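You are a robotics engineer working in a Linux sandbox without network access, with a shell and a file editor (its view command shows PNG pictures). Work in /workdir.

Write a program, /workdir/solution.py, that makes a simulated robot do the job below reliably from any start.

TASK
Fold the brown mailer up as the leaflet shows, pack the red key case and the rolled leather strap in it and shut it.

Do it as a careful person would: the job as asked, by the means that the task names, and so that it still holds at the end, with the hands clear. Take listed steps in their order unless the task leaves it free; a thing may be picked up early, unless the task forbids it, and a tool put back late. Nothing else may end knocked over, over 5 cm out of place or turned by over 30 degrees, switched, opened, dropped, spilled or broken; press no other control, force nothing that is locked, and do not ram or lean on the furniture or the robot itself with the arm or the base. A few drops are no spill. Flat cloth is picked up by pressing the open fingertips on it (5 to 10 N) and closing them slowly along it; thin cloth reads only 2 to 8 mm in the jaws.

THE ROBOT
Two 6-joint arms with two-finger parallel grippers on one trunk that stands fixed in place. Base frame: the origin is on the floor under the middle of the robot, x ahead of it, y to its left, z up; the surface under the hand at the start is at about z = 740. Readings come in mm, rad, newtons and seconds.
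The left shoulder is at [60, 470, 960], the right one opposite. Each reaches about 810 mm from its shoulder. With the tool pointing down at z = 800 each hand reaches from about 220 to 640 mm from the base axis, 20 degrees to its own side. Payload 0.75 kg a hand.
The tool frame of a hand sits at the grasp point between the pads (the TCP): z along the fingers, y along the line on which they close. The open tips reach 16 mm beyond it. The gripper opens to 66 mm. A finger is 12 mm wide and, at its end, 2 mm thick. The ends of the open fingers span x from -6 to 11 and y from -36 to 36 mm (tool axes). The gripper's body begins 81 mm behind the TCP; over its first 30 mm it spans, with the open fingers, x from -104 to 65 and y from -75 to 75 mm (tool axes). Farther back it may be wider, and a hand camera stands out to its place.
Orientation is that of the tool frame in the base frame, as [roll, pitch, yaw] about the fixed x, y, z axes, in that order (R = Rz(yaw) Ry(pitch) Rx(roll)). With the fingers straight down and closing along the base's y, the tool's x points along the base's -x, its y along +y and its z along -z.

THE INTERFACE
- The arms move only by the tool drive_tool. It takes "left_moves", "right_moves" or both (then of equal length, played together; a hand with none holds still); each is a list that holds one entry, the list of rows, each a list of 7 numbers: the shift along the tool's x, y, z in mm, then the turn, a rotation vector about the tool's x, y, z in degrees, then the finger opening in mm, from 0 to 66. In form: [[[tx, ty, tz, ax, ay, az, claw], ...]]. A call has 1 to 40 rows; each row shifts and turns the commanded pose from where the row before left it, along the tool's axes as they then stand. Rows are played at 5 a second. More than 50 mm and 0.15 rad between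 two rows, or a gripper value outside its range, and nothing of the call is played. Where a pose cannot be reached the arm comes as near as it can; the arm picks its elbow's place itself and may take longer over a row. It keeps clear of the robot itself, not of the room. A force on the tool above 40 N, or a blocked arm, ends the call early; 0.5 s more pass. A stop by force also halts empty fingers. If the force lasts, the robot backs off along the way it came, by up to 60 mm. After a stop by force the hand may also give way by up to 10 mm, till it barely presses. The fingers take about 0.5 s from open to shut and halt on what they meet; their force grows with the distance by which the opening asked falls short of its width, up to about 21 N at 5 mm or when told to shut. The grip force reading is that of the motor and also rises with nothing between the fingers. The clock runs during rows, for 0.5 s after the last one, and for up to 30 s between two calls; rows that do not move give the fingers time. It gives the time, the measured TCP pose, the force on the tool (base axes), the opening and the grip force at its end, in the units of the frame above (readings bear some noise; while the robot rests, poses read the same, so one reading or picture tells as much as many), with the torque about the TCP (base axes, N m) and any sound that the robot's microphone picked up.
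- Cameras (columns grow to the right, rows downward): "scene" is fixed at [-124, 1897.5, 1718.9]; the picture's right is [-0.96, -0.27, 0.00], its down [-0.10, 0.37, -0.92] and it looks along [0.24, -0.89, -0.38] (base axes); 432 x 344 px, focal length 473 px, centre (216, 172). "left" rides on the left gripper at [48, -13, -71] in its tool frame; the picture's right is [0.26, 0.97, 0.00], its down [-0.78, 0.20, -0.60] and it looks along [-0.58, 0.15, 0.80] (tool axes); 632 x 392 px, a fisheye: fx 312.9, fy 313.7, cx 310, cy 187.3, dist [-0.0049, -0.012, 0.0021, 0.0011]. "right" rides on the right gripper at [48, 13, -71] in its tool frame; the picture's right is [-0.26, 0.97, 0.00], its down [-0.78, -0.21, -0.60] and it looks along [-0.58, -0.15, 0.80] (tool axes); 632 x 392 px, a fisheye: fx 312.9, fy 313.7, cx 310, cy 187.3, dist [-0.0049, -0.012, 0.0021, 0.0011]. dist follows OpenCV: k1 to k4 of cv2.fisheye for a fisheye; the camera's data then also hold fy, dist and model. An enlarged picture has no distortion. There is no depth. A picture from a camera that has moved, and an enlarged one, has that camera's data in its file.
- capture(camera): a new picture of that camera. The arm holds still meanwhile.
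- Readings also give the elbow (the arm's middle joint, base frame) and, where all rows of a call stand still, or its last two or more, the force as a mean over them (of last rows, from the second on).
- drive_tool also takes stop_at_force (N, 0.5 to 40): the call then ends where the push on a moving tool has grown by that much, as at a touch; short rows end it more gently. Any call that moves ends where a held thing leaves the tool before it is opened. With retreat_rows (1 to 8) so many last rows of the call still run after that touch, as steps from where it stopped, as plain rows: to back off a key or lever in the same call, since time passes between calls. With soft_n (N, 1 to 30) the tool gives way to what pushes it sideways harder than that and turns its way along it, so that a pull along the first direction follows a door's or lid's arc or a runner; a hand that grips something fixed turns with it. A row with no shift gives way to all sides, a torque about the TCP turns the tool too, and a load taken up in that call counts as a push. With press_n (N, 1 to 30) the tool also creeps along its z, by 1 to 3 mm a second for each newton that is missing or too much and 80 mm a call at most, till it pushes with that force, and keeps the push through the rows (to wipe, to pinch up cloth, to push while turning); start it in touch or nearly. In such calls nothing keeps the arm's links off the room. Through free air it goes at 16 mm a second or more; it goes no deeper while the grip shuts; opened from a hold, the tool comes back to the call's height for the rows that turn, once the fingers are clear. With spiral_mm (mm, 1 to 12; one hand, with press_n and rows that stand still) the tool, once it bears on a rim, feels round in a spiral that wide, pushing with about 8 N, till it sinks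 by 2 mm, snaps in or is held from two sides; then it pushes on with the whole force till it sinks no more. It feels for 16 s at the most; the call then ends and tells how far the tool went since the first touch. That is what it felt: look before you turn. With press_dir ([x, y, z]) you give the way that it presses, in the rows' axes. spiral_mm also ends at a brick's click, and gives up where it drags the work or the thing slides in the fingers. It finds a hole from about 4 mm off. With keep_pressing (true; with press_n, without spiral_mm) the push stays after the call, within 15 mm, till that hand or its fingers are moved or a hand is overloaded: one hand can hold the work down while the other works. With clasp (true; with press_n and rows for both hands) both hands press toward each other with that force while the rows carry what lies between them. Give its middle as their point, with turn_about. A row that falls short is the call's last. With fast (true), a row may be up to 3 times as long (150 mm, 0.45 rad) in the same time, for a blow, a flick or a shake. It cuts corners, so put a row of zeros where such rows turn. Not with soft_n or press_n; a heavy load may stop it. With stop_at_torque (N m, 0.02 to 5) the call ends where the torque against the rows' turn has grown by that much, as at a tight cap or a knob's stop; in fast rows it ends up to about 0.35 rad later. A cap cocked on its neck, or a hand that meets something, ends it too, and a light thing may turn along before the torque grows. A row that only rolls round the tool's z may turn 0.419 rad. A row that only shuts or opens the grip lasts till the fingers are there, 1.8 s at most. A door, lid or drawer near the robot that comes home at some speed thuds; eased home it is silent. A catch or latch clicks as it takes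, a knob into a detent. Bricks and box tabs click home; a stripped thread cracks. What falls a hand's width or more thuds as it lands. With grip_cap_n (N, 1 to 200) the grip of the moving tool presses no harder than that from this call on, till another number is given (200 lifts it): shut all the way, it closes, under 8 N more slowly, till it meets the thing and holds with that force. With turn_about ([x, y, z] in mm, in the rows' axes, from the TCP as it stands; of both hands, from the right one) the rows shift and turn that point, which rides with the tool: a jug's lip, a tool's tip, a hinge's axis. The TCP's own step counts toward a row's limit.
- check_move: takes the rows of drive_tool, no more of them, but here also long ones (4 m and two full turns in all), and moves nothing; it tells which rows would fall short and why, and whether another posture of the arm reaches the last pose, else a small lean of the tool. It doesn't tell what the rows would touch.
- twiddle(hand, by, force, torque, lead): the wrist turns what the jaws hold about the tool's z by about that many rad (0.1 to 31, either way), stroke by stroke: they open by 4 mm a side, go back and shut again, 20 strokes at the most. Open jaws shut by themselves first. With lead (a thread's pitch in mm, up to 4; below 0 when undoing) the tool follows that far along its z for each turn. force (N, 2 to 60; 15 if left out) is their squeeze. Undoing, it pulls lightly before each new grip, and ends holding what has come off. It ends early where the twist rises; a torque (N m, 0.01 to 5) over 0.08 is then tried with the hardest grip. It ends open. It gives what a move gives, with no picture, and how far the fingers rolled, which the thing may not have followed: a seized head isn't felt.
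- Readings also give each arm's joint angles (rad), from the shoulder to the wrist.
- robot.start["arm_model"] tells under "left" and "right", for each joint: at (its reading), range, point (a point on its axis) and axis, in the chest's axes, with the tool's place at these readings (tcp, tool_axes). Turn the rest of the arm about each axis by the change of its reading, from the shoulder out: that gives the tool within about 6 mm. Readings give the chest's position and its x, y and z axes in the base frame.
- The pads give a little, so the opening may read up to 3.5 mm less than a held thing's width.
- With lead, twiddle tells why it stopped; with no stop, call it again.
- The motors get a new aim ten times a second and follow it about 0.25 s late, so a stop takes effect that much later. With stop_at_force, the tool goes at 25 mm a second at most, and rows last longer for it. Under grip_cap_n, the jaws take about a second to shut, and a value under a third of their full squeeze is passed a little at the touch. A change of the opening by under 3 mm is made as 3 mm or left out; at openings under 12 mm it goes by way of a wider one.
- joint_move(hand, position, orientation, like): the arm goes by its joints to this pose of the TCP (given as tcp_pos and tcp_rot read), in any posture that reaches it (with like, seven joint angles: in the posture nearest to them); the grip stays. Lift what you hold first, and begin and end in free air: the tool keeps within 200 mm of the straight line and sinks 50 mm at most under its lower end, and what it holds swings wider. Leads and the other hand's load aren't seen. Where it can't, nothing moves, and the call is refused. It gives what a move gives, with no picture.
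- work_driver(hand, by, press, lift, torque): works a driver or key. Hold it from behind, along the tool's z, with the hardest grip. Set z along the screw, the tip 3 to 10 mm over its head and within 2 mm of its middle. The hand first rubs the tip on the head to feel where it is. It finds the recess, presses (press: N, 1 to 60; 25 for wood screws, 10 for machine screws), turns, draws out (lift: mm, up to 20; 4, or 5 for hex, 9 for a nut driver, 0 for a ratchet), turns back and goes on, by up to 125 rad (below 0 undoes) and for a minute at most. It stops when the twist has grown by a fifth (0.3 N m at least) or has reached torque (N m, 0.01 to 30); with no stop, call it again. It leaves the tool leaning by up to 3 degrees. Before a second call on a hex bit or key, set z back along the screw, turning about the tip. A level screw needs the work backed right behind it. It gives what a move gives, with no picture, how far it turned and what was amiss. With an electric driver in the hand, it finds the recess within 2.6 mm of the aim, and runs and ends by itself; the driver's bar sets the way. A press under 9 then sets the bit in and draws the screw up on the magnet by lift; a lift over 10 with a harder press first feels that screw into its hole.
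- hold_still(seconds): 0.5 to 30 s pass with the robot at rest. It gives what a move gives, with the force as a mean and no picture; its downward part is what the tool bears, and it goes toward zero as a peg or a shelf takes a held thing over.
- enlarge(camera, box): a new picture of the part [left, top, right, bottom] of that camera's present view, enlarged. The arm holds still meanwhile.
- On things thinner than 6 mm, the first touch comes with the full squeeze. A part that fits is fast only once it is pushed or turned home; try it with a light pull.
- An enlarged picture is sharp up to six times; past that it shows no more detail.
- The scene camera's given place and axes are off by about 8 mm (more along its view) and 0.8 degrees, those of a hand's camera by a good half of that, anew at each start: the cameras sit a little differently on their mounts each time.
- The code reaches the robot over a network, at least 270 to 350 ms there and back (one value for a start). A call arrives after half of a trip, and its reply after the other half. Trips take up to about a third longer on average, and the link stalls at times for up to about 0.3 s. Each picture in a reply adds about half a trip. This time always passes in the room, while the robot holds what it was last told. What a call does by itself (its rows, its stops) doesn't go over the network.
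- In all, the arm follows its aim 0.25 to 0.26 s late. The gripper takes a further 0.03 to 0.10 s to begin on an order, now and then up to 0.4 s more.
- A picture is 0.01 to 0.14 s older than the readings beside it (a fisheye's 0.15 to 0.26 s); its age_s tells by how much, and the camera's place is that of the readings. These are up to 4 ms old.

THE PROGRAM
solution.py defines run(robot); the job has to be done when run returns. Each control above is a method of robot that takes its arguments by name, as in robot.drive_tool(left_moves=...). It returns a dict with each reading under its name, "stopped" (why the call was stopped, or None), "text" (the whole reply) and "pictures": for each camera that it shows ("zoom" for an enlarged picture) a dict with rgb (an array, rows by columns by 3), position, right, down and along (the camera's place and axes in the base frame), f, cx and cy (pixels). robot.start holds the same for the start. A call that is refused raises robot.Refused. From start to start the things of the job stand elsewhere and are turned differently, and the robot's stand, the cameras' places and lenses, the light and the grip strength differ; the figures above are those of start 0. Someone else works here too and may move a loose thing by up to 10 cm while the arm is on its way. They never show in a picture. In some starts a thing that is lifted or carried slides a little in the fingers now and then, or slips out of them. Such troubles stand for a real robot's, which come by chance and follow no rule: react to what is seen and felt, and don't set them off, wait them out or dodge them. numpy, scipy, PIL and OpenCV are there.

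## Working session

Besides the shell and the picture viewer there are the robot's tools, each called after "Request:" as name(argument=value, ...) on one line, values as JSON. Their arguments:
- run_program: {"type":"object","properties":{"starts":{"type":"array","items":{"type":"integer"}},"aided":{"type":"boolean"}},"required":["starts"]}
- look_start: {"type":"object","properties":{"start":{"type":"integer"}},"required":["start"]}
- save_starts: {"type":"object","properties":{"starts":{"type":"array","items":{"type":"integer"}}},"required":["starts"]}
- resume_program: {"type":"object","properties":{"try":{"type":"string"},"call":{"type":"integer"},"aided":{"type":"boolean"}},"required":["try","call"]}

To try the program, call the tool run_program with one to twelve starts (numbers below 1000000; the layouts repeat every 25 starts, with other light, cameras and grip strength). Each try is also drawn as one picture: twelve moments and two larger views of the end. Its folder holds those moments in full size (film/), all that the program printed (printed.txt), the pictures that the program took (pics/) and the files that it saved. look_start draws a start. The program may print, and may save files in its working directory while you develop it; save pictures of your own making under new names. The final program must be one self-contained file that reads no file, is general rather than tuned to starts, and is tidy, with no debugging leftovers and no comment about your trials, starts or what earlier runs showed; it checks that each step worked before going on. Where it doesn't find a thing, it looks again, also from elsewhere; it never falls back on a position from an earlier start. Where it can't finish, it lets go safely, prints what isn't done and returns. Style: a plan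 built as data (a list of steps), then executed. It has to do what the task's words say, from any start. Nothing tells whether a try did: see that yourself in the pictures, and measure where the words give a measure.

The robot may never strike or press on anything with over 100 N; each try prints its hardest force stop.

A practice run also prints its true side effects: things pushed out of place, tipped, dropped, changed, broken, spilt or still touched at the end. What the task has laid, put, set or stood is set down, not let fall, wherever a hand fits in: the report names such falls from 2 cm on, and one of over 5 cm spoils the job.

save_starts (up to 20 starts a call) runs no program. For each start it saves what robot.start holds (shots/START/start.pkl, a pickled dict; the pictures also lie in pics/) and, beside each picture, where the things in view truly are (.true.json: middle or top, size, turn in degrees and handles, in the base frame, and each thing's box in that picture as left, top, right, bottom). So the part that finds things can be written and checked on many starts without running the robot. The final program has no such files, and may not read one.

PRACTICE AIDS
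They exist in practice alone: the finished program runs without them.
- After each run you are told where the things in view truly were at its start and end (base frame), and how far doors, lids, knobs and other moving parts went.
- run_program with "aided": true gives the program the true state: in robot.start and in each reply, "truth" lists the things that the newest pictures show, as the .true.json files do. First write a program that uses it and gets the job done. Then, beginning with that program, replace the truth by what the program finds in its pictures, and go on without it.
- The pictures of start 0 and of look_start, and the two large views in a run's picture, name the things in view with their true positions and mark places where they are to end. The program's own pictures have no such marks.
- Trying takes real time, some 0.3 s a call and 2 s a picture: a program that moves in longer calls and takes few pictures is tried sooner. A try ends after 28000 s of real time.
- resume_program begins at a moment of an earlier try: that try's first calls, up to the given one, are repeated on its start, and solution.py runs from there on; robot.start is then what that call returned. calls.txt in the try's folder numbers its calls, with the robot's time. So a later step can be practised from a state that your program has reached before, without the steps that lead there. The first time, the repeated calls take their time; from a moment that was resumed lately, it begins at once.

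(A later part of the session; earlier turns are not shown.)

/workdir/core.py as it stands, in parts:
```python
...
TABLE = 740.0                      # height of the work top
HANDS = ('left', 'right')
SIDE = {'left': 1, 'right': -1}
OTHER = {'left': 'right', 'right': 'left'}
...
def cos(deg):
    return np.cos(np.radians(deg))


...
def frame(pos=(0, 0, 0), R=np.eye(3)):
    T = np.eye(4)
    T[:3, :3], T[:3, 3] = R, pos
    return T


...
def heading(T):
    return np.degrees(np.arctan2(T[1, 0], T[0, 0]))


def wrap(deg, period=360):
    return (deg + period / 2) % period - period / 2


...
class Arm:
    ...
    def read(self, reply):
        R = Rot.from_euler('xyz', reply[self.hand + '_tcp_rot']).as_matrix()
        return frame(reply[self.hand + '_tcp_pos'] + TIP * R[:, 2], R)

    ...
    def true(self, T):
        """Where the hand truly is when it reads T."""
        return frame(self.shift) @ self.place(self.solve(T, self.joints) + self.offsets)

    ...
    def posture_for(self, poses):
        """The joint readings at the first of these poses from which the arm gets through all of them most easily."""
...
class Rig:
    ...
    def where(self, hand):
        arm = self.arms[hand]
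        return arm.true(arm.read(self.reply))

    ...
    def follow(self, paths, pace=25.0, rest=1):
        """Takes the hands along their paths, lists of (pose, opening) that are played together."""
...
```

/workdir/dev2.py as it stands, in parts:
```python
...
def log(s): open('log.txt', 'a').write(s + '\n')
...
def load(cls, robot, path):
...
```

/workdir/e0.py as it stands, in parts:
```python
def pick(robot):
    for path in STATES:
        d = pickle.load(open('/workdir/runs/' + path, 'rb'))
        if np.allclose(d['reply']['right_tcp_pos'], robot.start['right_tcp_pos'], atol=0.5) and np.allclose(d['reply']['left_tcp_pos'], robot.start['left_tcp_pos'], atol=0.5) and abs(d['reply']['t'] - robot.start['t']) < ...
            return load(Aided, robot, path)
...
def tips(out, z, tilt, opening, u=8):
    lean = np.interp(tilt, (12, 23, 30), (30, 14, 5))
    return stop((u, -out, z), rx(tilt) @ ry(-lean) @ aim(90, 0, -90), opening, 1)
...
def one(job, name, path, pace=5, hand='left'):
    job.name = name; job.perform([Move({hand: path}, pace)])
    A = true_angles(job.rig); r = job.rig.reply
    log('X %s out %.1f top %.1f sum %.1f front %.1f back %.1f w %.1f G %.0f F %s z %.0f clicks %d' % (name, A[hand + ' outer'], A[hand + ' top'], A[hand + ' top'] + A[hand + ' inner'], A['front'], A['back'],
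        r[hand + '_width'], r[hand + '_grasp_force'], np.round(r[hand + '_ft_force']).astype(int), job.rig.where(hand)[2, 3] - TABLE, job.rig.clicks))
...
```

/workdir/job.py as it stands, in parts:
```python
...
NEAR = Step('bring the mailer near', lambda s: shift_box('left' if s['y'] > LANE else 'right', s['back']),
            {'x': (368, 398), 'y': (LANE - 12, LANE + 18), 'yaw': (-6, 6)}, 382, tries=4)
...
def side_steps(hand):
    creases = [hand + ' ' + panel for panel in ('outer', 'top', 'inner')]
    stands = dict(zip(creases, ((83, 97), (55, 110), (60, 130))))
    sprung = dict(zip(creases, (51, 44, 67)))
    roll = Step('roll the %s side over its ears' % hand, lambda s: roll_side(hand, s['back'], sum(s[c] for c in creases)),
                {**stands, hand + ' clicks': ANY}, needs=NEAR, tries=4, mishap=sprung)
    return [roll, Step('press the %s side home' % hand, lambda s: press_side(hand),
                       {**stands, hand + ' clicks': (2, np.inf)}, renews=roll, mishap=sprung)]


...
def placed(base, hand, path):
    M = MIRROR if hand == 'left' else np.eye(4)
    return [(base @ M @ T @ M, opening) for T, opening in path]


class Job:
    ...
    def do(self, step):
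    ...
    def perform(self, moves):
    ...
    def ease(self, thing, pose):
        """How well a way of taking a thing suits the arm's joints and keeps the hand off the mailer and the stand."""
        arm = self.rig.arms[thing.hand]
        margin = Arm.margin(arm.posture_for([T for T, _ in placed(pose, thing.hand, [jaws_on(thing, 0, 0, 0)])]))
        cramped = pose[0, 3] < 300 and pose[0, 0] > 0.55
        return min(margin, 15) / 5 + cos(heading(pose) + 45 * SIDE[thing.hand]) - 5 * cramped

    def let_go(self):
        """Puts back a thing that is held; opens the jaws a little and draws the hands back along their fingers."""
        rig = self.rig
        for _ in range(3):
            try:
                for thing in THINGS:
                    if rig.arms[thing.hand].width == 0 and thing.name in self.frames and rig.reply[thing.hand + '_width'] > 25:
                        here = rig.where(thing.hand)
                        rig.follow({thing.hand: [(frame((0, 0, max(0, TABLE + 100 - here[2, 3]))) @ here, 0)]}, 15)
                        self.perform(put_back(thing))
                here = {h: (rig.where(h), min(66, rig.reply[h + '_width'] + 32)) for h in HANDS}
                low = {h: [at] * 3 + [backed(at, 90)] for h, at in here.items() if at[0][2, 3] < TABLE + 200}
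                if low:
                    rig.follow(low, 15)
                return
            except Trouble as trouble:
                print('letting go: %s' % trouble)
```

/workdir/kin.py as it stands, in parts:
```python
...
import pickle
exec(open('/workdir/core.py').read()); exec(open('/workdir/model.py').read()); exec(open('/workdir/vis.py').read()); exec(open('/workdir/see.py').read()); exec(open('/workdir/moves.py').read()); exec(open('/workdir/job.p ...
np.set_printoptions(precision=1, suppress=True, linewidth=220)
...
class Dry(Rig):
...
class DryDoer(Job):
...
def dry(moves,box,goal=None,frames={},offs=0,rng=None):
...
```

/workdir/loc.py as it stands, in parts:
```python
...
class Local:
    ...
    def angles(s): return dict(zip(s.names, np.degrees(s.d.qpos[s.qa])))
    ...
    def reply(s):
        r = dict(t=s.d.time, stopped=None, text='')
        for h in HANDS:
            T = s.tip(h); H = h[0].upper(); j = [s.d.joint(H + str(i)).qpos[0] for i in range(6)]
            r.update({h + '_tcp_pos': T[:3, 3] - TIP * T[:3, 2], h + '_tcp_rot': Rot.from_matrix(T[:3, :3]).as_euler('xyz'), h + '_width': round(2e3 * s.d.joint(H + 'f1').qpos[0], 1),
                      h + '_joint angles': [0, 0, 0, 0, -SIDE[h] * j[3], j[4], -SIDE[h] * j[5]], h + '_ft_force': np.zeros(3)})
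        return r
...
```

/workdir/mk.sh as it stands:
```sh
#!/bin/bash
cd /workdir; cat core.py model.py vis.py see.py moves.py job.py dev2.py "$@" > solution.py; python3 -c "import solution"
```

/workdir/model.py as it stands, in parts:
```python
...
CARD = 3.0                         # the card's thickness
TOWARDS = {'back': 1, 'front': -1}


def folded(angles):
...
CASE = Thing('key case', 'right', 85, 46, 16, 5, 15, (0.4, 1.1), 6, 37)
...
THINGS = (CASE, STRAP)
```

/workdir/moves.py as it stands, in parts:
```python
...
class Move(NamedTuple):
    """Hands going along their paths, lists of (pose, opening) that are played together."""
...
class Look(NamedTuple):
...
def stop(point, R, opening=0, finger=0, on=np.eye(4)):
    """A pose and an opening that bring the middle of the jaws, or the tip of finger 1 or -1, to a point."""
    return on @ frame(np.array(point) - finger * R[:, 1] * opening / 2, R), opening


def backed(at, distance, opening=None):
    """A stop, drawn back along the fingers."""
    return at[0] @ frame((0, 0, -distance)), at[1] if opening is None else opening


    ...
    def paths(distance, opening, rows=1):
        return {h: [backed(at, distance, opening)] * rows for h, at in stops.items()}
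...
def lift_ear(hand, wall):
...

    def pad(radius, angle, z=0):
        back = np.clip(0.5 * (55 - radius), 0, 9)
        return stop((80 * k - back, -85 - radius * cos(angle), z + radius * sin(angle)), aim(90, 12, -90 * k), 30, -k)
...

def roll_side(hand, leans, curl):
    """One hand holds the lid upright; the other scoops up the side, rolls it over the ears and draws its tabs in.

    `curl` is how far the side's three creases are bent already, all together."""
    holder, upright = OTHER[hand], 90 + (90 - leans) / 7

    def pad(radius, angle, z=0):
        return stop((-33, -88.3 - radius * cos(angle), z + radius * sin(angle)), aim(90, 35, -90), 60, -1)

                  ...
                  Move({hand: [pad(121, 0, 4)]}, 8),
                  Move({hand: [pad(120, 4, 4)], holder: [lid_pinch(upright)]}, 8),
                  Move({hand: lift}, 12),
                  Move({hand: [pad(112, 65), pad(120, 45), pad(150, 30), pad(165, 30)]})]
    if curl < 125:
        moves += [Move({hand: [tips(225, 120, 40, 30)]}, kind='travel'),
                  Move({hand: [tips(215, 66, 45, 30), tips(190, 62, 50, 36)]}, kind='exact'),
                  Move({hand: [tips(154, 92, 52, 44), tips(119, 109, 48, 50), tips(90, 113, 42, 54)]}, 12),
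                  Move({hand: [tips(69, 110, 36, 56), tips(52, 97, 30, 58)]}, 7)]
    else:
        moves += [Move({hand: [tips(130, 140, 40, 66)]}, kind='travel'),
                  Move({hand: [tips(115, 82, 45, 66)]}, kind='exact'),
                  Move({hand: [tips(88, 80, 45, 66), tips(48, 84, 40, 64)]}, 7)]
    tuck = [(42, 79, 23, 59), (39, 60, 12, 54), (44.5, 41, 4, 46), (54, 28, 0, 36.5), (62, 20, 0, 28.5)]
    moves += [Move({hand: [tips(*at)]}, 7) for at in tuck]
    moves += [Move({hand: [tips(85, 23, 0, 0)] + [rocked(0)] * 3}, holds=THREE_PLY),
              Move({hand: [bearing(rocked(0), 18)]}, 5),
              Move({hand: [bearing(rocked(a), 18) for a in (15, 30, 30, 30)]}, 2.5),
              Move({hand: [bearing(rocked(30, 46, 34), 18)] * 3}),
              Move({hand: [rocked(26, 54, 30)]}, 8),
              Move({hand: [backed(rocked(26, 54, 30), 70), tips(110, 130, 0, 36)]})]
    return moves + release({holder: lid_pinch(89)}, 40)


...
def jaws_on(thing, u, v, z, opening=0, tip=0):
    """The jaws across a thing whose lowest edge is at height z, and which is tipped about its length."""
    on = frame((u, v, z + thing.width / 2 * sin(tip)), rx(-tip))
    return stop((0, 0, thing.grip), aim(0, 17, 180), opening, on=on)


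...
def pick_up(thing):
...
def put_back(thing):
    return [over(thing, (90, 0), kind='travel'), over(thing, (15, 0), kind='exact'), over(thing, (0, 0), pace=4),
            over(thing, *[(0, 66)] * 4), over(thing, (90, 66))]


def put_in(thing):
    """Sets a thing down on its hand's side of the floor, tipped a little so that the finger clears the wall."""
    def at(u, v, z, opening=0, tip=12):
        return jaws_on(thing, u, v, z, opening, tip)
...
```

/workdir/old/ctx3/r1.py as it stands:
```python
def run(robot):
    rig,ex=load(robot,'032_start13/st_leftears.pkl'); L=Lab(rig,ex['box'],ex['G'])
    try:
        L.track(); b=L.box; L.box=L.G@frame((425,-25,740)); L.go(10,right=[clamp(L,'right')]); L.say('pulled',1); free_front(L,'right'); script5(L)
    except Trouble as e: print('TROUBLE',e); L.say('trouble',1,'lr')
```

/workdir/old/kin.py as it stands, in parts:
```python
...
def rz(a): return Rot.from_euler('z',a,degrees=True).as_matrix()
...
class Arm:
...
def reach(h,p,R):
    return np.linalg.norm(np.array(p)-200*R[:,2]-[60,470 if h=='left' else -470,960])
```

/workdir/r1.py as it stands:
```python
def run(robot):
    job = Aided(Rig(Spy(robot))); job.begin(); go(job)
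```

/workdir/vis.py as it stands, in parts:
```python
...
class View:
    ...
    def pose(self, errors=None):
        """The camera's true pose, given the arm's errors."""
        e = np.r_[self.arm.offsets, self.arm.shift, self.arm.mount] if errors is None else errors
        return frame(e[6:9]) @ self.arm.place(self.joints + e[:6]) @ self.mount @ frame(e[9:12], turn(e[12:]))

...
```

View /workdir/pics/blank.png

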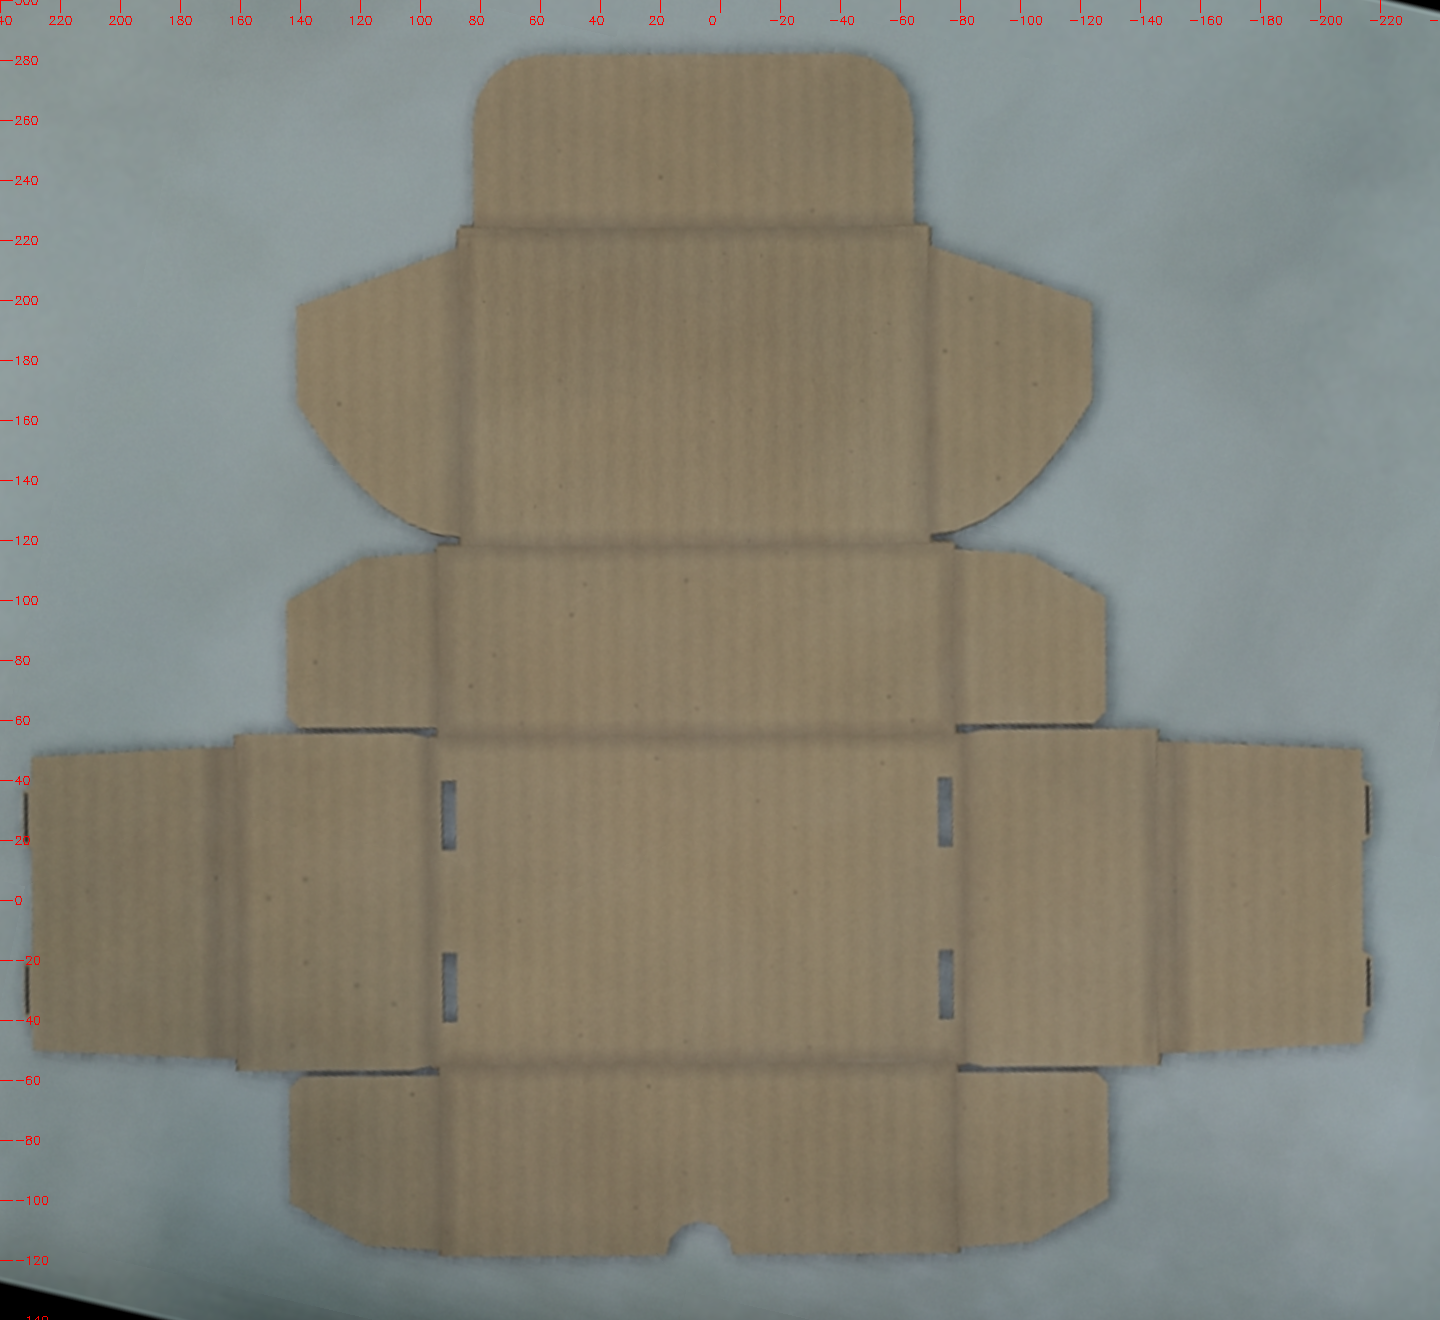

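```bash
cd /workdir; cat > an2.py <<'E'
import re,sys
for run in sys.argv[1:]:
  for S,P,c in (('s8','s9','L'),('s10','s11','R')):
    A={}; out=[]; n=0
    for l in open('runs/%s/log.txt'%run):
        if 'click' in l and out: out[-1]+='*'*l.count('click') if cur in (S,P) else ''
        if not l.startswith('['): continue
        for k,v in re.findall(r'(\w+)=(-?\d+)',l): A[k]=int(v)
        m=re.search(r'\] (s\d+) (\d+)\w ',l); cur=m and m.group(1)
        if 'look' in l and out and n==0: n=1
        if m and (m.group(1)==S and n==0 and int(m.group(2)) in (15,16,17,18,19,20,21,23,24,26) or m.group(1)==P and int(m.group(2)) in (2,4)):
            out.append('%d/%d'%(A.get(c+'top',0),A.get(c+'inner',0))+('|' if m.group(2)=='26' else ''))
    if out: print(run[-2:],c,' '.join(out[:13]))
E
python3 an2.py $(ls -d runs/069_start* | xargs -n1 basename)
```

```text
25 L 36/14 66/14 80/26 84/46 84/64 87/75 69/111** 80/101 78/101 78/101| 94/86 94/86
25 R 40/13 69/13 95/9 99/27 99/46 99/60 73/107** 83/97 83/96 83/96| 94/86 94/86
26 L 39/13 66/13 76/27 79/48 77/70 73/86 69/111 76/104 65/109 43/64|
27 L 36/14 67/14 78/27 83/46 83/65 83/77 68/112 77/103 75/103 75/103|** 94/86 94/86
27 R 41/13 71/13 97/9 99/30 99/50 99/61 73/107** 82/98 82/97 82/97| 94/86 94/86
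28 L 40/13 70/13 80/28 86/44 88/61 90/72 68/112** 81/100 80/100 80/100| 94/86 94/86
28 R 37/13 67/13 95/10 99/29 99/49 99/60 72/108** 84/97 84/97 84/95| 94/86 94/86
29 L 37/14 64/12 76/28 79/48 77/70 75/86 68/112 74/106 64/109 43/64|
30 L 38/13 66/13 78/26 82/48 85/63 87/74 69/111** 80/101 80/101 78/101| 94/86 94/86
30 R 38/14 67/14 94/9 99/29 99/48 99/60 68/112** 83/98 83/98 83/98| 94/86 94/86
31 L 36/14 63/14 80/22 84/43 85/61 87/71 69/111** 83/98 83/98 83/98| 94/86 94/86
31 R 38/13 67/13 96/9 99/30 99/49 99/60 72/108** 88/92 88/92 88/92| 94/86 94/86
32 L 36/14 64/14 79/22 82/42 82/63 82/78 69/111 78/102 76/103 76/103|** 94/86 94/86
32 R 35/14 63/14 91/10 99/24 99/45 99/61 72/108** 83/97 83/97 83/97| 94/86 94/86
38 L 37/14 64/14 77/27 82/46 82/64 82/79 69/111** 80/101 78/101 78/101| 94/86 94/86
38 R 37/14 67/14 96/10 99/28 99/48 99/60 72/108** 88/92 88/92 88/92| 94/86 94/86
40 L 40/13 66/13 78/27 82/47 82/66 84/76 69/112** 81/99 80/99 80/99| 94/86 94/86
40 R 37/13 68/13 95/10 99/27 99/48 99/60 71/109** 90/90 89/90 89/90| 94/86 94/86
41 L 34/14 61/14 80/22 84/41 84/61 89/70 69/111** 81/100 81/100 81/100| 94/86 94/86
41 R 37/13 66/13 95/10 99/29 99/48 99/60 70/110** 85/95 85/95 85/94| 94/86 94/86
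42 L 39/14 66/14 78/25 82/48 82/65 85/75 69/111** 81/99 80/99 80/99| 94/86 94/86
42 R 38/14 67/14 94/10 99/28 99/48 99/60 73/108** 88/92 88/92 87/92| 94/86 94/86
```

```bash
cd /workdir; cat > e1.py <<'E'
def run(robot):
    job = pick(robot); job.index = 8; job.do(NEAR)
    s = job.state; moves = roll_side('left', s['back'], 0)
    job.name = 'sq'; job.perform(moves[:17])
    for k, path in enumerate([[(49, 76, 23, 51), (56, 73, 23, 43), (62, 70, 23, 35), (68, 68, 23, 27)], [(68, 62, 23, 27)], [(68, 56, 23, 27)], [(68, 52, 23, 27)],
                              [(60, 56, 20, 34), (52, 55, 16, 42), (44, 54, 12, 49)]]):
        one(job, 'near%d' % k, [tips(*at) for at in path], 7)
    for k in range(18, 28): one(job, 'm%d' % k, moves[k].paths['left'], moves[k].pace) if 'left' in moves[k].paths else job.perform([moves[k]])
E
./mk.sh e0.py e1.py
```

```text
(no output)
```

Request:
resume_program(try="069_start29", call=206, aided=true)

```text
start 29: the program ran to its end; ended at 553 s after 48 calls; force stops 0; side effects: none; picture: runs/072_start29/film.png
truly, at the start (base frame, mm): brown mailer middle [367.0, -119.0, 741.0], turned -107.0 degrees; red key case middle [349.0, -371.0, 748.0], turned -9.0 degrees; brown mailer inside top [370.0, -120.0, 743.0], turned -107.0 degrees; rolled leather strap middle [370.0, 283.0, 751.0], turned -90.0 degrees; brown mailer right back ear middle [416.0, -247.0, 741.0], turned to 0.0 degrees (shut 90.0, open 0.0); brown mailer right wall top middle [322.0, -267.0, 741.0], turned to 0.0 degrees (shut 90.0, open 0.0); brown mailer right inner wall middle [312.0, -300.0, 741.0], turned to 0.0 degrees (shut 90.0, open 0.0); brown mailer right outer wall middle [332.0, -234.0, 741.0], turned to -0.0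 degrees (shut 90.0, open 0.0); brown mailer right lid wing middle [500.0, -263.0, 741.0], turned to 0.0 degrees (shut 90.0, open 0.0); brown mailer left inner wall middle [421.0, 63.0, 741.0], turned to 0.0 degrees (shut 90.0, open 0.0); brown mailer left front ear middle [317.0, 10.0, 741.0], turned to -0.0 degrees (shut 90.0, open 0.0); brown mailer left wall top middle [411.0, 30.0, 741.0], turned to 0.0 degrees (shut 90.0, open 0.0); brown mailer left outer wall middle [401.0, -4.0, 741.0], turned to -0.0 degrees (shut 90.0, open 0.0); brown mailer back wall middle [449.0, -143.0, 741.0], turned to -0.0 degrees (shut 90.0, open 0.0); brown mailer right front ear middle [255.0, -199.0, 741.0], turned to -0.0 degrees (shut 90.0, open 0.0); brown mailer lid middle [529.0, -167.0, 741.0], turned to -0.0 degrees (shut 90.0, open 0.0)
truly, at the end (base frame, mm): brown mailer middle [387.0, -22.0, 741.0], turned -91.0 degrees; red key case middle [349.0, -371.0, 748.0], turned -9.0 degrees; brown mailer inside top [391.0, -22.0, 743.0], turned -91.0 degrees; rolled leather strap middle [370.0, 283.0, 751.0], turned -90.0 degrees; brown mailer right lid wing middle [446.0, -123.0, 857.0], turned to 0.7 degrees (shut 90.0, open 0.0); brown mailer left lid wing middle [448.0, 78.0, 857.0], turned to 1.3 degrees (shut 90.0, open 0.0); brown mailer right back ear middle [418.0, -106.0, 773.0], turned to 92.9 degrees (shut 90.0, open 0.0); brown mailer lid middle [448.0, -23.0, 857.0], turned to 0.6 degrees (shut 90.0, open 0.0); brown mailer left wall top middle [388.0, 63.0, 806.0], turned to 71.4 degrees (shut 90.0, open 0.0); brown mailer back wall middle [443.0, -23.0, 773.0], turned to 86.3 degrees (shut 90.0, open 0.0); brown mailer right front ear middle [351.0,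 -105.0, 775.0], turned to 92.7 degrees (shut 90.0, open 0.0); brown mailer left outer wall middle [388.0, 66.0, 773.0], turned to 89.8 degrees (shut 90.0, open 0.0); brown mailer left inner wall middle [388.0, 59.0, 776.0], turned to 107.6 degrees (shut 90.0, open 0.0); brown mailer right outer wall middle [385.0, -142.0, 742.0], turned to 0.3 degrees (shut 90.0, open 0.0); brown mailer left back ear middle [420.0, 63.0, 773.0], turned to 89.5 degrees (shut 90.0, open 0.0); brown mailer left front ear middle [353.0, 63.0, 775.0], turned to 89.5 degrees (shut 90.0, open 0.0)
truly, parts that move: brown mailer right back ear turns from 90 (shut) to 0 (open) degrees: 0 at the start, 0 to 93 on the way, 92.9 at the end; brown mailer right wall top turns from 90 (shut) to 0 (open) degrees: 0 at the start, 0 to 0 on the way, 0 at the end; brown mailer right inner wall turns from 90 (shut) to 0 (open) degrees: 0 at the start, 0 to 0 on the way, 0 at the end; brown mailer right outer wall turns from 90 (shut) to 0 (open) degrees: -0 at the start, -0 to 5 on the way, 0.3 at the end; brown mailer right lid wing turns from 90 (shut) to 0 (open) degrees: 0 at the start, 0 to 0.8 on the way, 0.7 at the end; brown mailer left inner wall turns from 90 (shut) to 0 (open) degrees: 0 at the start, 0 to 111.7 on the way, 107.6 at the end; brown mailer left front ear turns from 90 (shut) to 0 (open) degrees: -0 at the start, -0 to 96.2 on the way, 89.5 at the end; brown mailer left wall top turns from 90 (shut) to 0 (open) degrees: 0 at the start, 0 to 80.4 on the way, 71.4 at the end
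```

```bash
cd /workdir; R=$(ls -d runs/* | tail -1); grep '^X' $R/log.txt
```

```text
X near0 out 89.0 top 72.8 sum 82.0 front 80.3 back 88.0 w 26.8 G 1 F [ 7 -8 -1] z 68 clicks 0
X near1 out 89.2 top 79.2 sum 92.2 front 80.4 back 89.0 w 27.1 G 1 F [ 0 -2  9] z 63 clicks 0
X near2 out 90.0 top 80.4 sum 108.8 front 80.8 back 89.1 w 27.1 G 1 F [ 2 -1  9] z 57 clicks 0
X near3 out 90.5 top 79.7 sum 122.2 front 81.0 back 89.1 w 27.1 G 1 F [-1  2  9] z 53 clicks 0
X near4 out 89.1 top 78.0 sum 113.7 front 80.5 back 89.1 w 48.8 G 0 F [-3  8  5] z 51 clicks 0
X m18 out 90.5 top 76.7 sum 126.3 front 80.7 back 89.2 w 45.9 G 1 F [-4  7  5] z 43 clicks 0
X m19 out 90.3 top 75.3 sum 146.2 front 80.8 back 89.2 w 36.1 G 1 F [-4  8  5] z 31 clicks 0
X m20 out 89.4 top 73.9 sum 158.6 front 80.9 back 89.6 w 29.7 G 1 F [ 0 -2  4] z 22 clicks 0
X m21 out 90.0 top 68.5 sum 180.0 front 81.4 back 89.9 w 8.2 G 27 F [ 5 -7 -2] z 22 clicks 0
X m22 out 90.1 top 68.3 sum 180.0 front 81.5 back 89.9 w 8.2 G 27 F [ 1 -2 14] z 18 clicks 0
X m23 out 90.4 top 74.4 sum 180.2 front 82.0 back 90.1 w 25.8 G 27 F [-4  8 12] z 20 clicks 0
X m24 out 90.0 top 71.4 sum 179.0 front 81.9 back 86.1 w 45.8 G 0 F [  5 -11  -2] z 20 clicks 0
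X m25 out 89.9 top 71.4 sum 179.0 front 82.0 back 86.3 w 53.9 G 0 F [  5 -12  -5] z 28 clicks 0
X m26 out 89.8 top 71.4 sum 179.0 front 80.8 back 86.3 w 35.9 G 0 F [ 6 -9 -3] z 130 clicks 0
```

```bash
cd /workdir; cat > e1.py <<'E'
def run(robot):
    job = pick(robot); job.index = 8; job.do(NEAR)
    s = job.state; moves = roll_side('left', s['back'], 0)
    job.name = 'sq'; job.perform(moves[:16])
    for k, path in enumerate([[(56, 82, 28, 58)], [(74, 72, 28, 58)], [(90, 63, 28, 58)], [(95, 58, 28, 58)], [(66, 76, 25, 58)]]):
        one(job, 'out%d' % k, [tips(*at) for at in path], 7)
    for k in range(16, 28): one(job, 'm%d' % k, moves[k].paths['left'], moves[k].pace) if 'left' in moves[k].paths else job.perform([moves[k]])
E
./mk.sh e0.py e1.py
```

```text
(no output)
```

Request:
resume_program(try="069_start29", call=206, aided=true)

```text
start 29: the program ran to its end; ended at 557 s after 50 calls; force stops 0; side effects: none; picture: runs/073_start29/film.png
truly, at the start (base frame, mm): brown mailer middle [367.0, -119.0, 741.0], turned -107.0 degrees; red key case middle [349.0, -371.0, 748.0], turned -9.0 degrees; brown mailer inside top [370.0, -120.0, 743.0], turned -107.0 degrees; rolled leather strap middle [370.0, 283.0, 751.0], turned -90.0 degrees; brown mailer right back ear middle [416.0, -247.0, 741.0], turned to 0.0 degrees (shut 90.0, open 0.0); brown mailer right wall top middle [322.0, -267.0, 741.0], turned to 0.0 degrees (shut 90.0, open 0.0); brown mailer right inner wall middle [312.0, -300.0, 741.0], turned to 0.0 degrees (shut 90.0, open 0.0); brown mailer right outer wall middle [332.0, -234.0, 741.0], turned to -0.0 degrees (shut 90.0, open 0.0); brown mailer right lid wing middle [500.0, -263.0, 741.0],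 turned to 0.0 degrees (shut 90.0, open 0.0); brown mailer left inner wall middle [421.0, 63.0, 741.0], turned to 0.0 degrees (shut 90.0, open 0.0); brown mailer left front ear middle [317.0, 10.0, 741.0], turned to -0.0 degrees (shut 90.0, open 0.0); brown mailer left wall top middle [411.0, 30.0, 741.0], turned to 0.0 degrees (shut 90.0, open 0.0); brown mailer left outer wall middle [401.0, -4.0, 741.0], turned to -0.0 degrees (shut 90.0, open 0.0); brown mailer back wall middle [449.0, -143.0, 741.0], turned to -0.0 degrees (shut 90.0, open 0.0); brown mailer right front ear middle [255.0, -199.0, 741.0], turned to -0.0 degrees (shut 90.0, open 0.0); brown mailer lid middle [529.0, -167.0, 741.0], turned to -0.0 degrees (shut 90.0, open 0.0)
truly, at the end (base frame, mm): brown mailer middle [388.0, -22.0, 741.0], turned -91.0 degrees; red key case middle [349.0, -371.0, 748.0], turned -9.0 degrees; brown mailer inside top [392.0, -22.0, 743.0], turned -91.0 degrees; rolled leather strap middle [370.0, 283.0, 751.0], turned -90.0 degrees; brown mailer right lid wing middle [454.0, -124.0, 856.0], turned to 0.7 degrees (shut 90.0, open 0.0); brown mailer right back ear middle [420.0, -106.0, 775.0], turned to 92.9 degrees (shut 90.0, open 0.0); brown mailer left lid wing middle [458.0, 77.0, 856.0], turned to 1.2 degrees (shut 90.0, open 0.0); brown mailer lid middle [456.0, -23.0, 856.0], turned to 0.9 degrees (shut 90.0, open 0.0); brown mailer left wall top middle [390.0, 63.0, 805.0], turned to 74.5 degrees (shut 90.0, open 0.0); brown mailer back wall middle [446.0, -23.0, 773.0], turned to 82.3 degrees (shut 90.0, open 0.0); brown mailer right front ear middle [351.0, -105.0, 775.0], turned to 92.6 degrees (shut 90.0, open 0.0); brown mailer left outer wall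 middle [390.0, 67.0, 773.0], turned to 89.7 degrees (shut 90.0, open 0.0); brown mailer left inner wall middle [389.0, 60.0, 775.0], turned to 104.6 degrees (shut 90.0, open 0.0); brown mailer left back ear middle [424.0, 62.0, 775.0], turned to 89.6 degrees (shut 90.0, open 0.0); brown mailer right outer wall middle [385.0, -142.0, 742.0], turned to 0.4 degrees (shut 90.0, open 0.0); brown mailer left front ear middle [355.0, 64.0, 775.0], turned to 89.8 degrees (shut 90.0, open 0.0)
truly, parts that move: brown mailer right back ear turns from 90 (shut) to 0 (open) degrees: 0 at the start, 0 to 93 on the way, 92.9 at the end; brown mailer right wall top turns from 90 (shut) to 0 (open) degrees: 0 at the start, 0 to 0.1 on the way, 0.1 at the end; brown mailer right inner wall turns from 90 (shut) to 0 (open) degrees: 0 at the start, 0 to 0.1 on the way, 0.1 at the end; brown mailer right outer wall turns from 90 (shut) to 0 (open) degrees: -0 at the start, -0 to 5 on the way, 0.4 at the end; brown mailer right lid wing turns from 90 (shut) to 0 (open) degrees: 0 at the start, 0 to 0.8 on the way, 0.7 at the end; brown mailer left inner wall turns from 90 (shut) to 0 (open) degrees: 0 at the start, 0 to 111.6 on the way, 104.6 at the end; brown mailer left front ear turns from 90 (shut) to 0 (open) degrees: -0 at the start, -0 to 98.6 on the way, 89.8 at the end; brown mailer left wall top turns from 90 (shut) to 0 (open) degrees: 0 at the start, 0 to 92.4 on the way, 74.5 at the end
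```

```bash
cd /workdir; R=$(ls -d runs/* | tail -1); grep '^X' $R/log.txt
```

```text
X out0 out 90.5 top 55.9 sum 67.4 front 80.1 back 88.1 w 57.0 G 1 F [2 0 6] z 70 clicks 0
X out1 out 80.9 top 76.4 sum 86.0 front 77.9 back 88.1 w 57.0 G 0 F [ 7 -6 -1] z 61 clicks 0
X out2 out 67.4 top 91.8 sum 101.3 front 79.6 back 89.3 w 57.1 G 1 F [ 6 -5  0] z 55 clicks 0
X out3 out 66.6 top 92.4 sum 101.8 front 80.7 back 90.1 w 57.8 G 3 F [ 0 -2 11] z 54 clicks 0
X out4 out 86.6 top 71.2 sum 75.7 front 80.2 back 90.1 w 56.7 G 0 F [ 2  0 -3] z 65 clicks 0
X m16 out 89.5 top 75.0 sum 79.8 front 80.4 back 90.0 w 59.7 G 0 F [-5  8  3] z 67 clicks 0
X m17 out 90.5 top 79.5 sum 103.0 front 80.9 back 89.9 w 53.7 G 0 F [-4  6  4] z 57 clicks 0
X m18 out 90.3 top 77.5 sum 128.3 front 80.9 back 89.8 w 45.9 G 0 F [-4  7  4] z 42 clicks 0
X m19 out 90.3 top 77.1 sum 147.7 front 81.1 back 90.1 w 36.1 G 1 F [-4  7  4] z 30 clicks 0
X m20 out 89.6 top 76.5 sum 159.7 front 81.3 back 90.4 w 29.7 G 1 F [ 0 -2  4] z 20 clicks 0
X m21 out 90.2 top 68.5 sum 180.0 front 81.7 back 90.9 w 8.2 G 27 F [ 5 -8 -7] z 21 clicks 0
X m22 out 90.3 top 68.4 sum 180.0 front 81.7 back 90.7 w 8.2 G 27 F [-1 -1 15] z 18 clicks 0
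X m23 out 90.4 top 76.2 sum 180.3 front 82.1 back 90.9 w 25.2 G 27 F [-5 10 16] z 21 clicks 0
X m24 out 89.8 top 74.5 sum 179.1 front 81.9 back 86.2 w 46.0 G 0 F [  6 -12  -2] z 21 clicks 0
X m25 out 89.7 top 74.5 sum 179.1 front 81.9 back 86.3 w 54.1 G 0 F [  5 -11  -6] z 26 clicks 0
X m26 out 89.7 top 74.5 sum 179.1 front 80.2 back 86.3 w 36.1 G 0 F [ 5 -9 -3] z 128 clicks 0
```

```bash
cd /workdir; python3 - <<'E'
import pickle,glob,re
for r in sorted(glob.glob('runs/069_start*')):
    o=[]
    for k,c in re.findall(r'== (8|10) roll.*call (\d+)',open(r+'/log.txt').read()):
        s=pickle.load(open('%s/st_%s.pkl'%(r,c),'rb'))['job']['state']; o.append('%s: f%.0f b%.0f'%(k,s['front'],s['back']))
    print(r[-2:],*o)
E
```

```text
25 8: f80 b76 10: f87 b88
26 8: f80 b76
27 8: f81 b76 10: f87 b89
28 8: f80 b75 10: f87 b90
29 8: f79 b77
30 8: f80 b74 10: f87 b90
31 8: f80 b76 10: f86 b88
32 8: f80 b76 10: f87 b89
38 8: f80 b74 10: f87 b90
40 8: f80 b73 10: f88 b90
41 8: f80 b76 10: f87 b90
42 8: f81 b74 10: f87 b89
```

```bash
cd /workdir; python3 - <<'E'
s=open('moves.py').read()
old=s[s.index('def roll_side(hand, leans, curl):'):s.index('    def pad(radius, angle, z=0):\n        return stop((-33')]
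new='''def roll_side(hand, angles):
    """One hand holds the lid upright; the other scoops up the side, rolls it over the ears and draws its tabs in.

    The ear of a leaning front wall keeps the top crease from bending far enough; then it is bent with the side
    tipped outward."""
    holder, leans, upright = OTHER[hand], angles['back'], 90 + (90 - angles['back']) / 7
    curl = sum(angles[hand + ' ' + panel] for panel in ROLL)

'''
s=s.replace(old,new)
old='''                  Move({hand: [tips(69, 110, 36, 56), tips(52, 97, 30, 58)]}, 7)]
'''
new='''                  Move({hand: [tips(69, 110, 36, 56), tips(52, 97, 30, 58)]}, 7)]
        if angles['front'] < 84:
            outward = ((56, 82), (74, 72), (90, 63), (103, 57), (88, 68), (66, 76))
            moves += [Move({hand: [tips(out, z, 28, 58) for out, z in outward]}, 7)]
'''
assert old in s; s=s.replace(old,new)
s=s.replace('''    moves += [Move({hand: [tips(*at)]}, 7) for at in tuck]
    moves += [Move({hand: [tips(85, 23, 0, 0)]''','''    moves += [Move({hand: [tips(*at)]}, 7) for at in tuck]
    moves += [Move({hand: [tips(85, 23, 0, 0)]''')
open('moves.py','w').write(s)
s=open('model.py').read()
s=s.replace("TOWARDS = {'back': 1, 'front': -1}\n","TOWARDS = {'back': 1, 'front': -1}\nROLL = ('outer', 'top', 'inner')   # the panels of a side\n")
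open('model.py','w').write(s)
s=open('job.py').read()
s=s.replace("for panel in ('outer', 'top', 'inner')]","for panel in ROLL]").replace("lambda s: roll_side(hand, s['back'], sum(s[c] for c in creases)),","lambda s: roll_side(hand, s),")
open('job.py','w').write(s)
E
cat > k9.py <<'E'
exec(open('kin.py').read())
import json,glob
F=lambda x,y=-15,a=0: frame((x,y,740),rz(a))
for n in range(25):
    T={t['name']:t for f in glob.glob('shots/%d/pics/*.true.json'%n) for t in (lambda j: j if isinstance(j,list) else j.get('things',j.get('truth')))(json.load(open(f)))}
    c=T.get('red key case')
    if not c: print(n,'?'); continue
    x,y=c['centre'][:2]; o='%d (%d %d)'%(n,x,y)
    for a in (c['yaw'],c['yaw']+180):
        rig=Dry(Fake); J=DryDoer(rig); e=J.ease(CASE,F(x,y,a))
        t,R=dry(pick_up(CASE)+put_in(CASE),F(382),frames={'key case':F(x,y,a)})
        W=[r for r in R if r[2]!='travel' and r[0]<8]
        o+=' | %4d e%.1f m%d p%d'%(wrap(a),e,min(r[3] for r in R),min(abs(r[6][4]) for r in W))
    print(o)
E
python3 k9.py
```

```text
0 (351 -379) |   94 e3.7 m17 p31 |  -86 e2.3 m17 p40
1 (307 -436) |  -81 e2.4 m17 p30 |   99 e3.6 m17 p31
2 (342 -438) |   87 e3.7 m17 p30 |  -93 e2.3 m17 p36
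3 (357 -441) |   80 e3.8 m17 p29 | -100 e2.2 m17 p40
4 (349 -371) |   -9 e3.6 m17 p12 |  171 e2.4 m17 p50
5 (397 -346) |  103 e3.5 m17 p38 |  -77 e2.5 m17 p43
6 (373 -435) |   72 e3.9 m17 p27 | -108 e2.1 m17 p44
7 (355 -436) |  169 e2.4 m17 p50 |  -11 e3.6 m17 p7
8 (378 -420) | -112 e2.1 m17 p46 |   68 e3.9 m17 p25
9 (401 -435) |  165 e2.5 m17 p56 |  -15 e3.5 m17 p12
10 (360 -434) | -155 e2.1 m17 p51 |   25 e3.9 m17 p8
11 (400 -377) | -122 e2.0 m17 p54 |   58 e4.0 m17 p21
12 (354 -414) |   54 e4.0 m17 p17 | -126 e2.0 m17 p47
13 (383 -435) |   19 e3.9 m17 p8 | -161 e2.1 m17 p54
14 (398 -393) |   59 e4.0 m17 p22 | -121 e2.0 m17 p52
15 (397 -429) |   41 e4.0 m17 p17 | -139 e2.0 m17 p54
16 (331 -417) |    5 e3.8 m7 p2 | -175 e2.2 m17 p48
17 (422 -403) | -108 e2.1 m17 p51 |   72 e3.9 m17 p30
18 (389 -404) |  -60 e2.7 m17 p31 |  120 e3.3 m17 p44
19 (390 -359) |   15 e2.2 m1 p8 | -165 e2.1 m17 p58
20 (352 -435) |   48 e4.0 m17 p16 | -132 e2.0 m17 p47
21 (386 -374) | -114 e2.1 m17 p51 |   66 e3.9 m17 p23
22 (359 -363) |  179 e2.3 m17 p53 |   -1 e3.7 m17 p10
23 (363 -431) | -175 e2.2 m17 p52 |    5 e2.8 m0 p3
24 (360 -377) |  -26 e3.3 m17 p18 |  154 e2.7 m17 p49
```

```bash
cd /workdir; ls -d runs/06[5-9]* | xargs -n1 basename | tr '\n' ' '; cat > an3.py <<'E'
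import re,sys,numpy as np
for run in sys.argv[1:]:
    box=None; P={}; out=''
    for l in open('runs/%s/log.txt'%run):
        m=re.search(r'box\((-?\d+) (-?\d+) (-?\d+)\)y(-?\d+)',l)
        if m: box=[int(x) for x in m.groups()]
        for n,*v in re.findall(r' (case|strap)\((-?\d+) (-?\d+) (-?\d+)\)y(-?\d+)t(\d+)',l): P[n]=[int(x) for x in v]
        m=re.search(r'\] s(12|13) (7|9|10|13)\w ',l)
        if m:
            n='case' if m.group(1)=='12' else 'strap'; p=P[n]
            if m.group(2)=='7': out+=' | %s z%d t%d'%(n[0],p[2],p[4])
            else: out+=' (%d %d %d)y%dt%d'%(p[0]-box[0]-4,p[1]-box[1],p[2],(p[3]-box[3]+90)%180-90,p[4]) if m.group(2)!='10' else ''
    if out: print(run[:3],run[-2:],out)
E
python3 an3.py $(ls -d runs/06[79]_start* | xargs -n1 basename)
```

```text
065_start34 066_start34 067_start34 068_start34 069_start25 069_start26 069_start27 069_start28 069_start29 069_start30 069_start31 069_start32 069_start38 069_start40 069_start41 069_start42 069 25  | c z50 t0 (-2 -34 92)y0t12 (-2 -38 11)y1t0 | s z50 t0 (1 30 93)y-42t12 (2 31 14)y-42t0
069 27  | c z48 t0 (-2 -33 93)y0t12 (-2 -37 11)y0t0 | s z51 t1 (1 31 93)y-22t11 (0 33 14)y-23t0
069 28  | c z47 t0 (-1 -33 93)y-1t12 (-1 -35 11)y-1t0 | s z50 t0 (2 30 93)y-34t12 (2 31 14)y-34t0
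069 30  | c z48 t0 (-1 -35 89)y-1t12 (-1 -37 11)y-1t0 | s z51 t0 (0 30 95)y-11t12 (-1 29 14)y-11t0
069 31  | c z48 t0 (3 -37 92)y-1t12 (3 -36 11)y-1t0 | s z51 t1 (2 29 96)y-16t12 (3 32 14)y-16t0
069 32  | c z49 t0 (1 -37 84)y0t12 (2 -37 11)y0t0 | s z52 t0 (-1 32 92)y-25t12 (-1 34 14)y-25t0
069 38  | c z47 t0 (2 -33 90)y0t12 (0 -36 11)y0t0 | s z51 t0 (0 30 92)y-49t12 (0 31 14)y-49t0
069 40  | c z49 t0 (2 -33 93)y0t12 (3 -33 11)y-1t0 | s z51 t0 (1 30 93)y-24t12 (0 32 14)y-24t0
069 42  | c z47 t0 (-3 -33 92)y-1t12 (-3 -35 11)y-1t0 | s z52 t0 (3 30 95)y-31t12 (3 30 14)y-32t0
```

```bash
cd /workdir; python3 - <<'E'
s=open('job.py').read()
old=s[s.index("        arm = self.rig.arms[thing.hand]\n        margin = Arm.margin"):]
new='''        arm = self.rig.arms[thing.hand]
        poses = [T for T, _ in placed(pose, thing.hand, [jaws_on(thing, 0, 0, z) for z in (90, 0)])]
        high = arm.posture_for(poses)
        margin = min(min(Arm.margin(q), abs(q[4]) - 8) for q in (high, arm.reach(poses[1], high)))
        cramped = pose[0, 3] < 345 and pose[0, 0] > 0.55
        return min(margin, 15) / 5 + cos(heading(pose) + 45 * SIDE[thing.hand]) - 5 * cramped

    def let_go(self):
        """Puts back a thing that is held aloft; opens the jaws a little and draws the hands back along their fingers."""
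        rig = self.rig
        for _ in range(3):
            try:
                for thing in THINGS:
                    here, (least, most) = rig.where(thing.hand), thing.holds
                    held = rig.arms[thing.hand].width == 0 and least <= rig.reply[thing.hand + '_width'] <= most
                    if held and thing.name in self.frames and here[2, 3] > TABLE + 22:
                        rig.follow({thing.hand: [(frame((0, 0, max(0, TABLE + 100 - here[2, 3]))) @ here, 0)]}, 15)
                        self.perform(put_back(thing))
                stops = {h: (rig.where(h), min(66, rig.reply[h + '_width'] + 32)) for h in HANDS}
                low = {h: [at] * 3 + [backed(at, 90)] for h, at in stops.items() if at[0][2, 3] < TABLE + 200}
                if low:
                    rig.follow(low, 15)
                return
            except Trouble as trouble:
                print('letting go: %s' % trouble)
'''
open('job.py','w').write(s.replace(old,new))
E
python3 k9.py | awk '{print}' | sed -n '5p;8p;10,14p;16,17p;20,25p'
cat > k10.py <<'E'
exec(open('kin.py').read())
F=lambda x,y=-15,a=0: frame((x,y,740),rz(a))
rng=np.random.default_rng(0); bad=0
for i in range(240):
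    th=THINGS[i%2]; s=SIDE[th.hand]
    x,y=(rng.uniform(240,500),rng.uniform(-520,-270)) if th is CASE else (rng.uniform(240,500),rng.uniform(200,380))
    a=rng.uniform(0,180); rig=Dry(Fake); J=DryDoer(rig)
    P=max((F(x,y,a+m) for m in range(0,360,180 if th is CASE else 45)),key=lambda p:J.ease(th,p))
    t,R=dry(pick_up(th)+put_in(th)[:2]+put_back(th),F(382),frames={th.name:P},offs=1,rng=rng)
    m=min(r[3] for r in R); p=min(abs(r[6][4]) for r in R if r[2]!='travel' and r[0]<8)
    if m<6 or p<9: bad+=1; print(th.name,int(x),int(y),int(heading(P)),t)
print(bad)
E
python3 k10.py | tail -20
```

```text
4 (349 -371) |   -9 e1.4 m17 p12 |  171 e2.4 m17 p50
7 (355 -436) |  169 e2.4 m17 p50 |  -11 e0.5 m17 p7
9 (401 -435) |  165 e2.5 m17 p56 |  -15 e1.4 m17 p12
10 (360 -434) | -155 e2.1 m17 p51 |   25 e1.0 m17 p8
11 (400 -377) | -122 e2.0 m17 p54 |   58 e3.7 m17 p21
12 (354 -414) |   54 e3.0 m17 p17 | -126 e2.0 m17 p47
13 (383 -435) |   19 e0.9 m17 p8 | -161 e2.1 m17 p54
15 (397 -429) |   41 e2.8 m17 p17 | -139 e2.0 m17 p54
16 (331 -417) |    5 e-5.4 m7 p2 | -175 e2.2 m17 p48
19 (390 -359) |   15 e1.0 m1 p8 | -165 e2.1 m17 p58
20 (352 -435) |   48 e2.7 m17 p16 | -132 e2.0 m17 p47
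21 (386 -374) | -114 e2.1 m17 p51 |   66 e3.9 m17 p23
22 (359 -363) |  179 e2.3 m17 p53 |   -1 e1.1 m17 p10
23 (363 -431) | -175 e2.2 m17 p52 |    5 e-0.1 m0 p3
24 (360 -377) |  -26 e2.5 m17 p18 |  154 e2.7 m17 p49
0
```

```bash
cd /workdir; ./mk.sh r1.py
```

```text
(no output)
```

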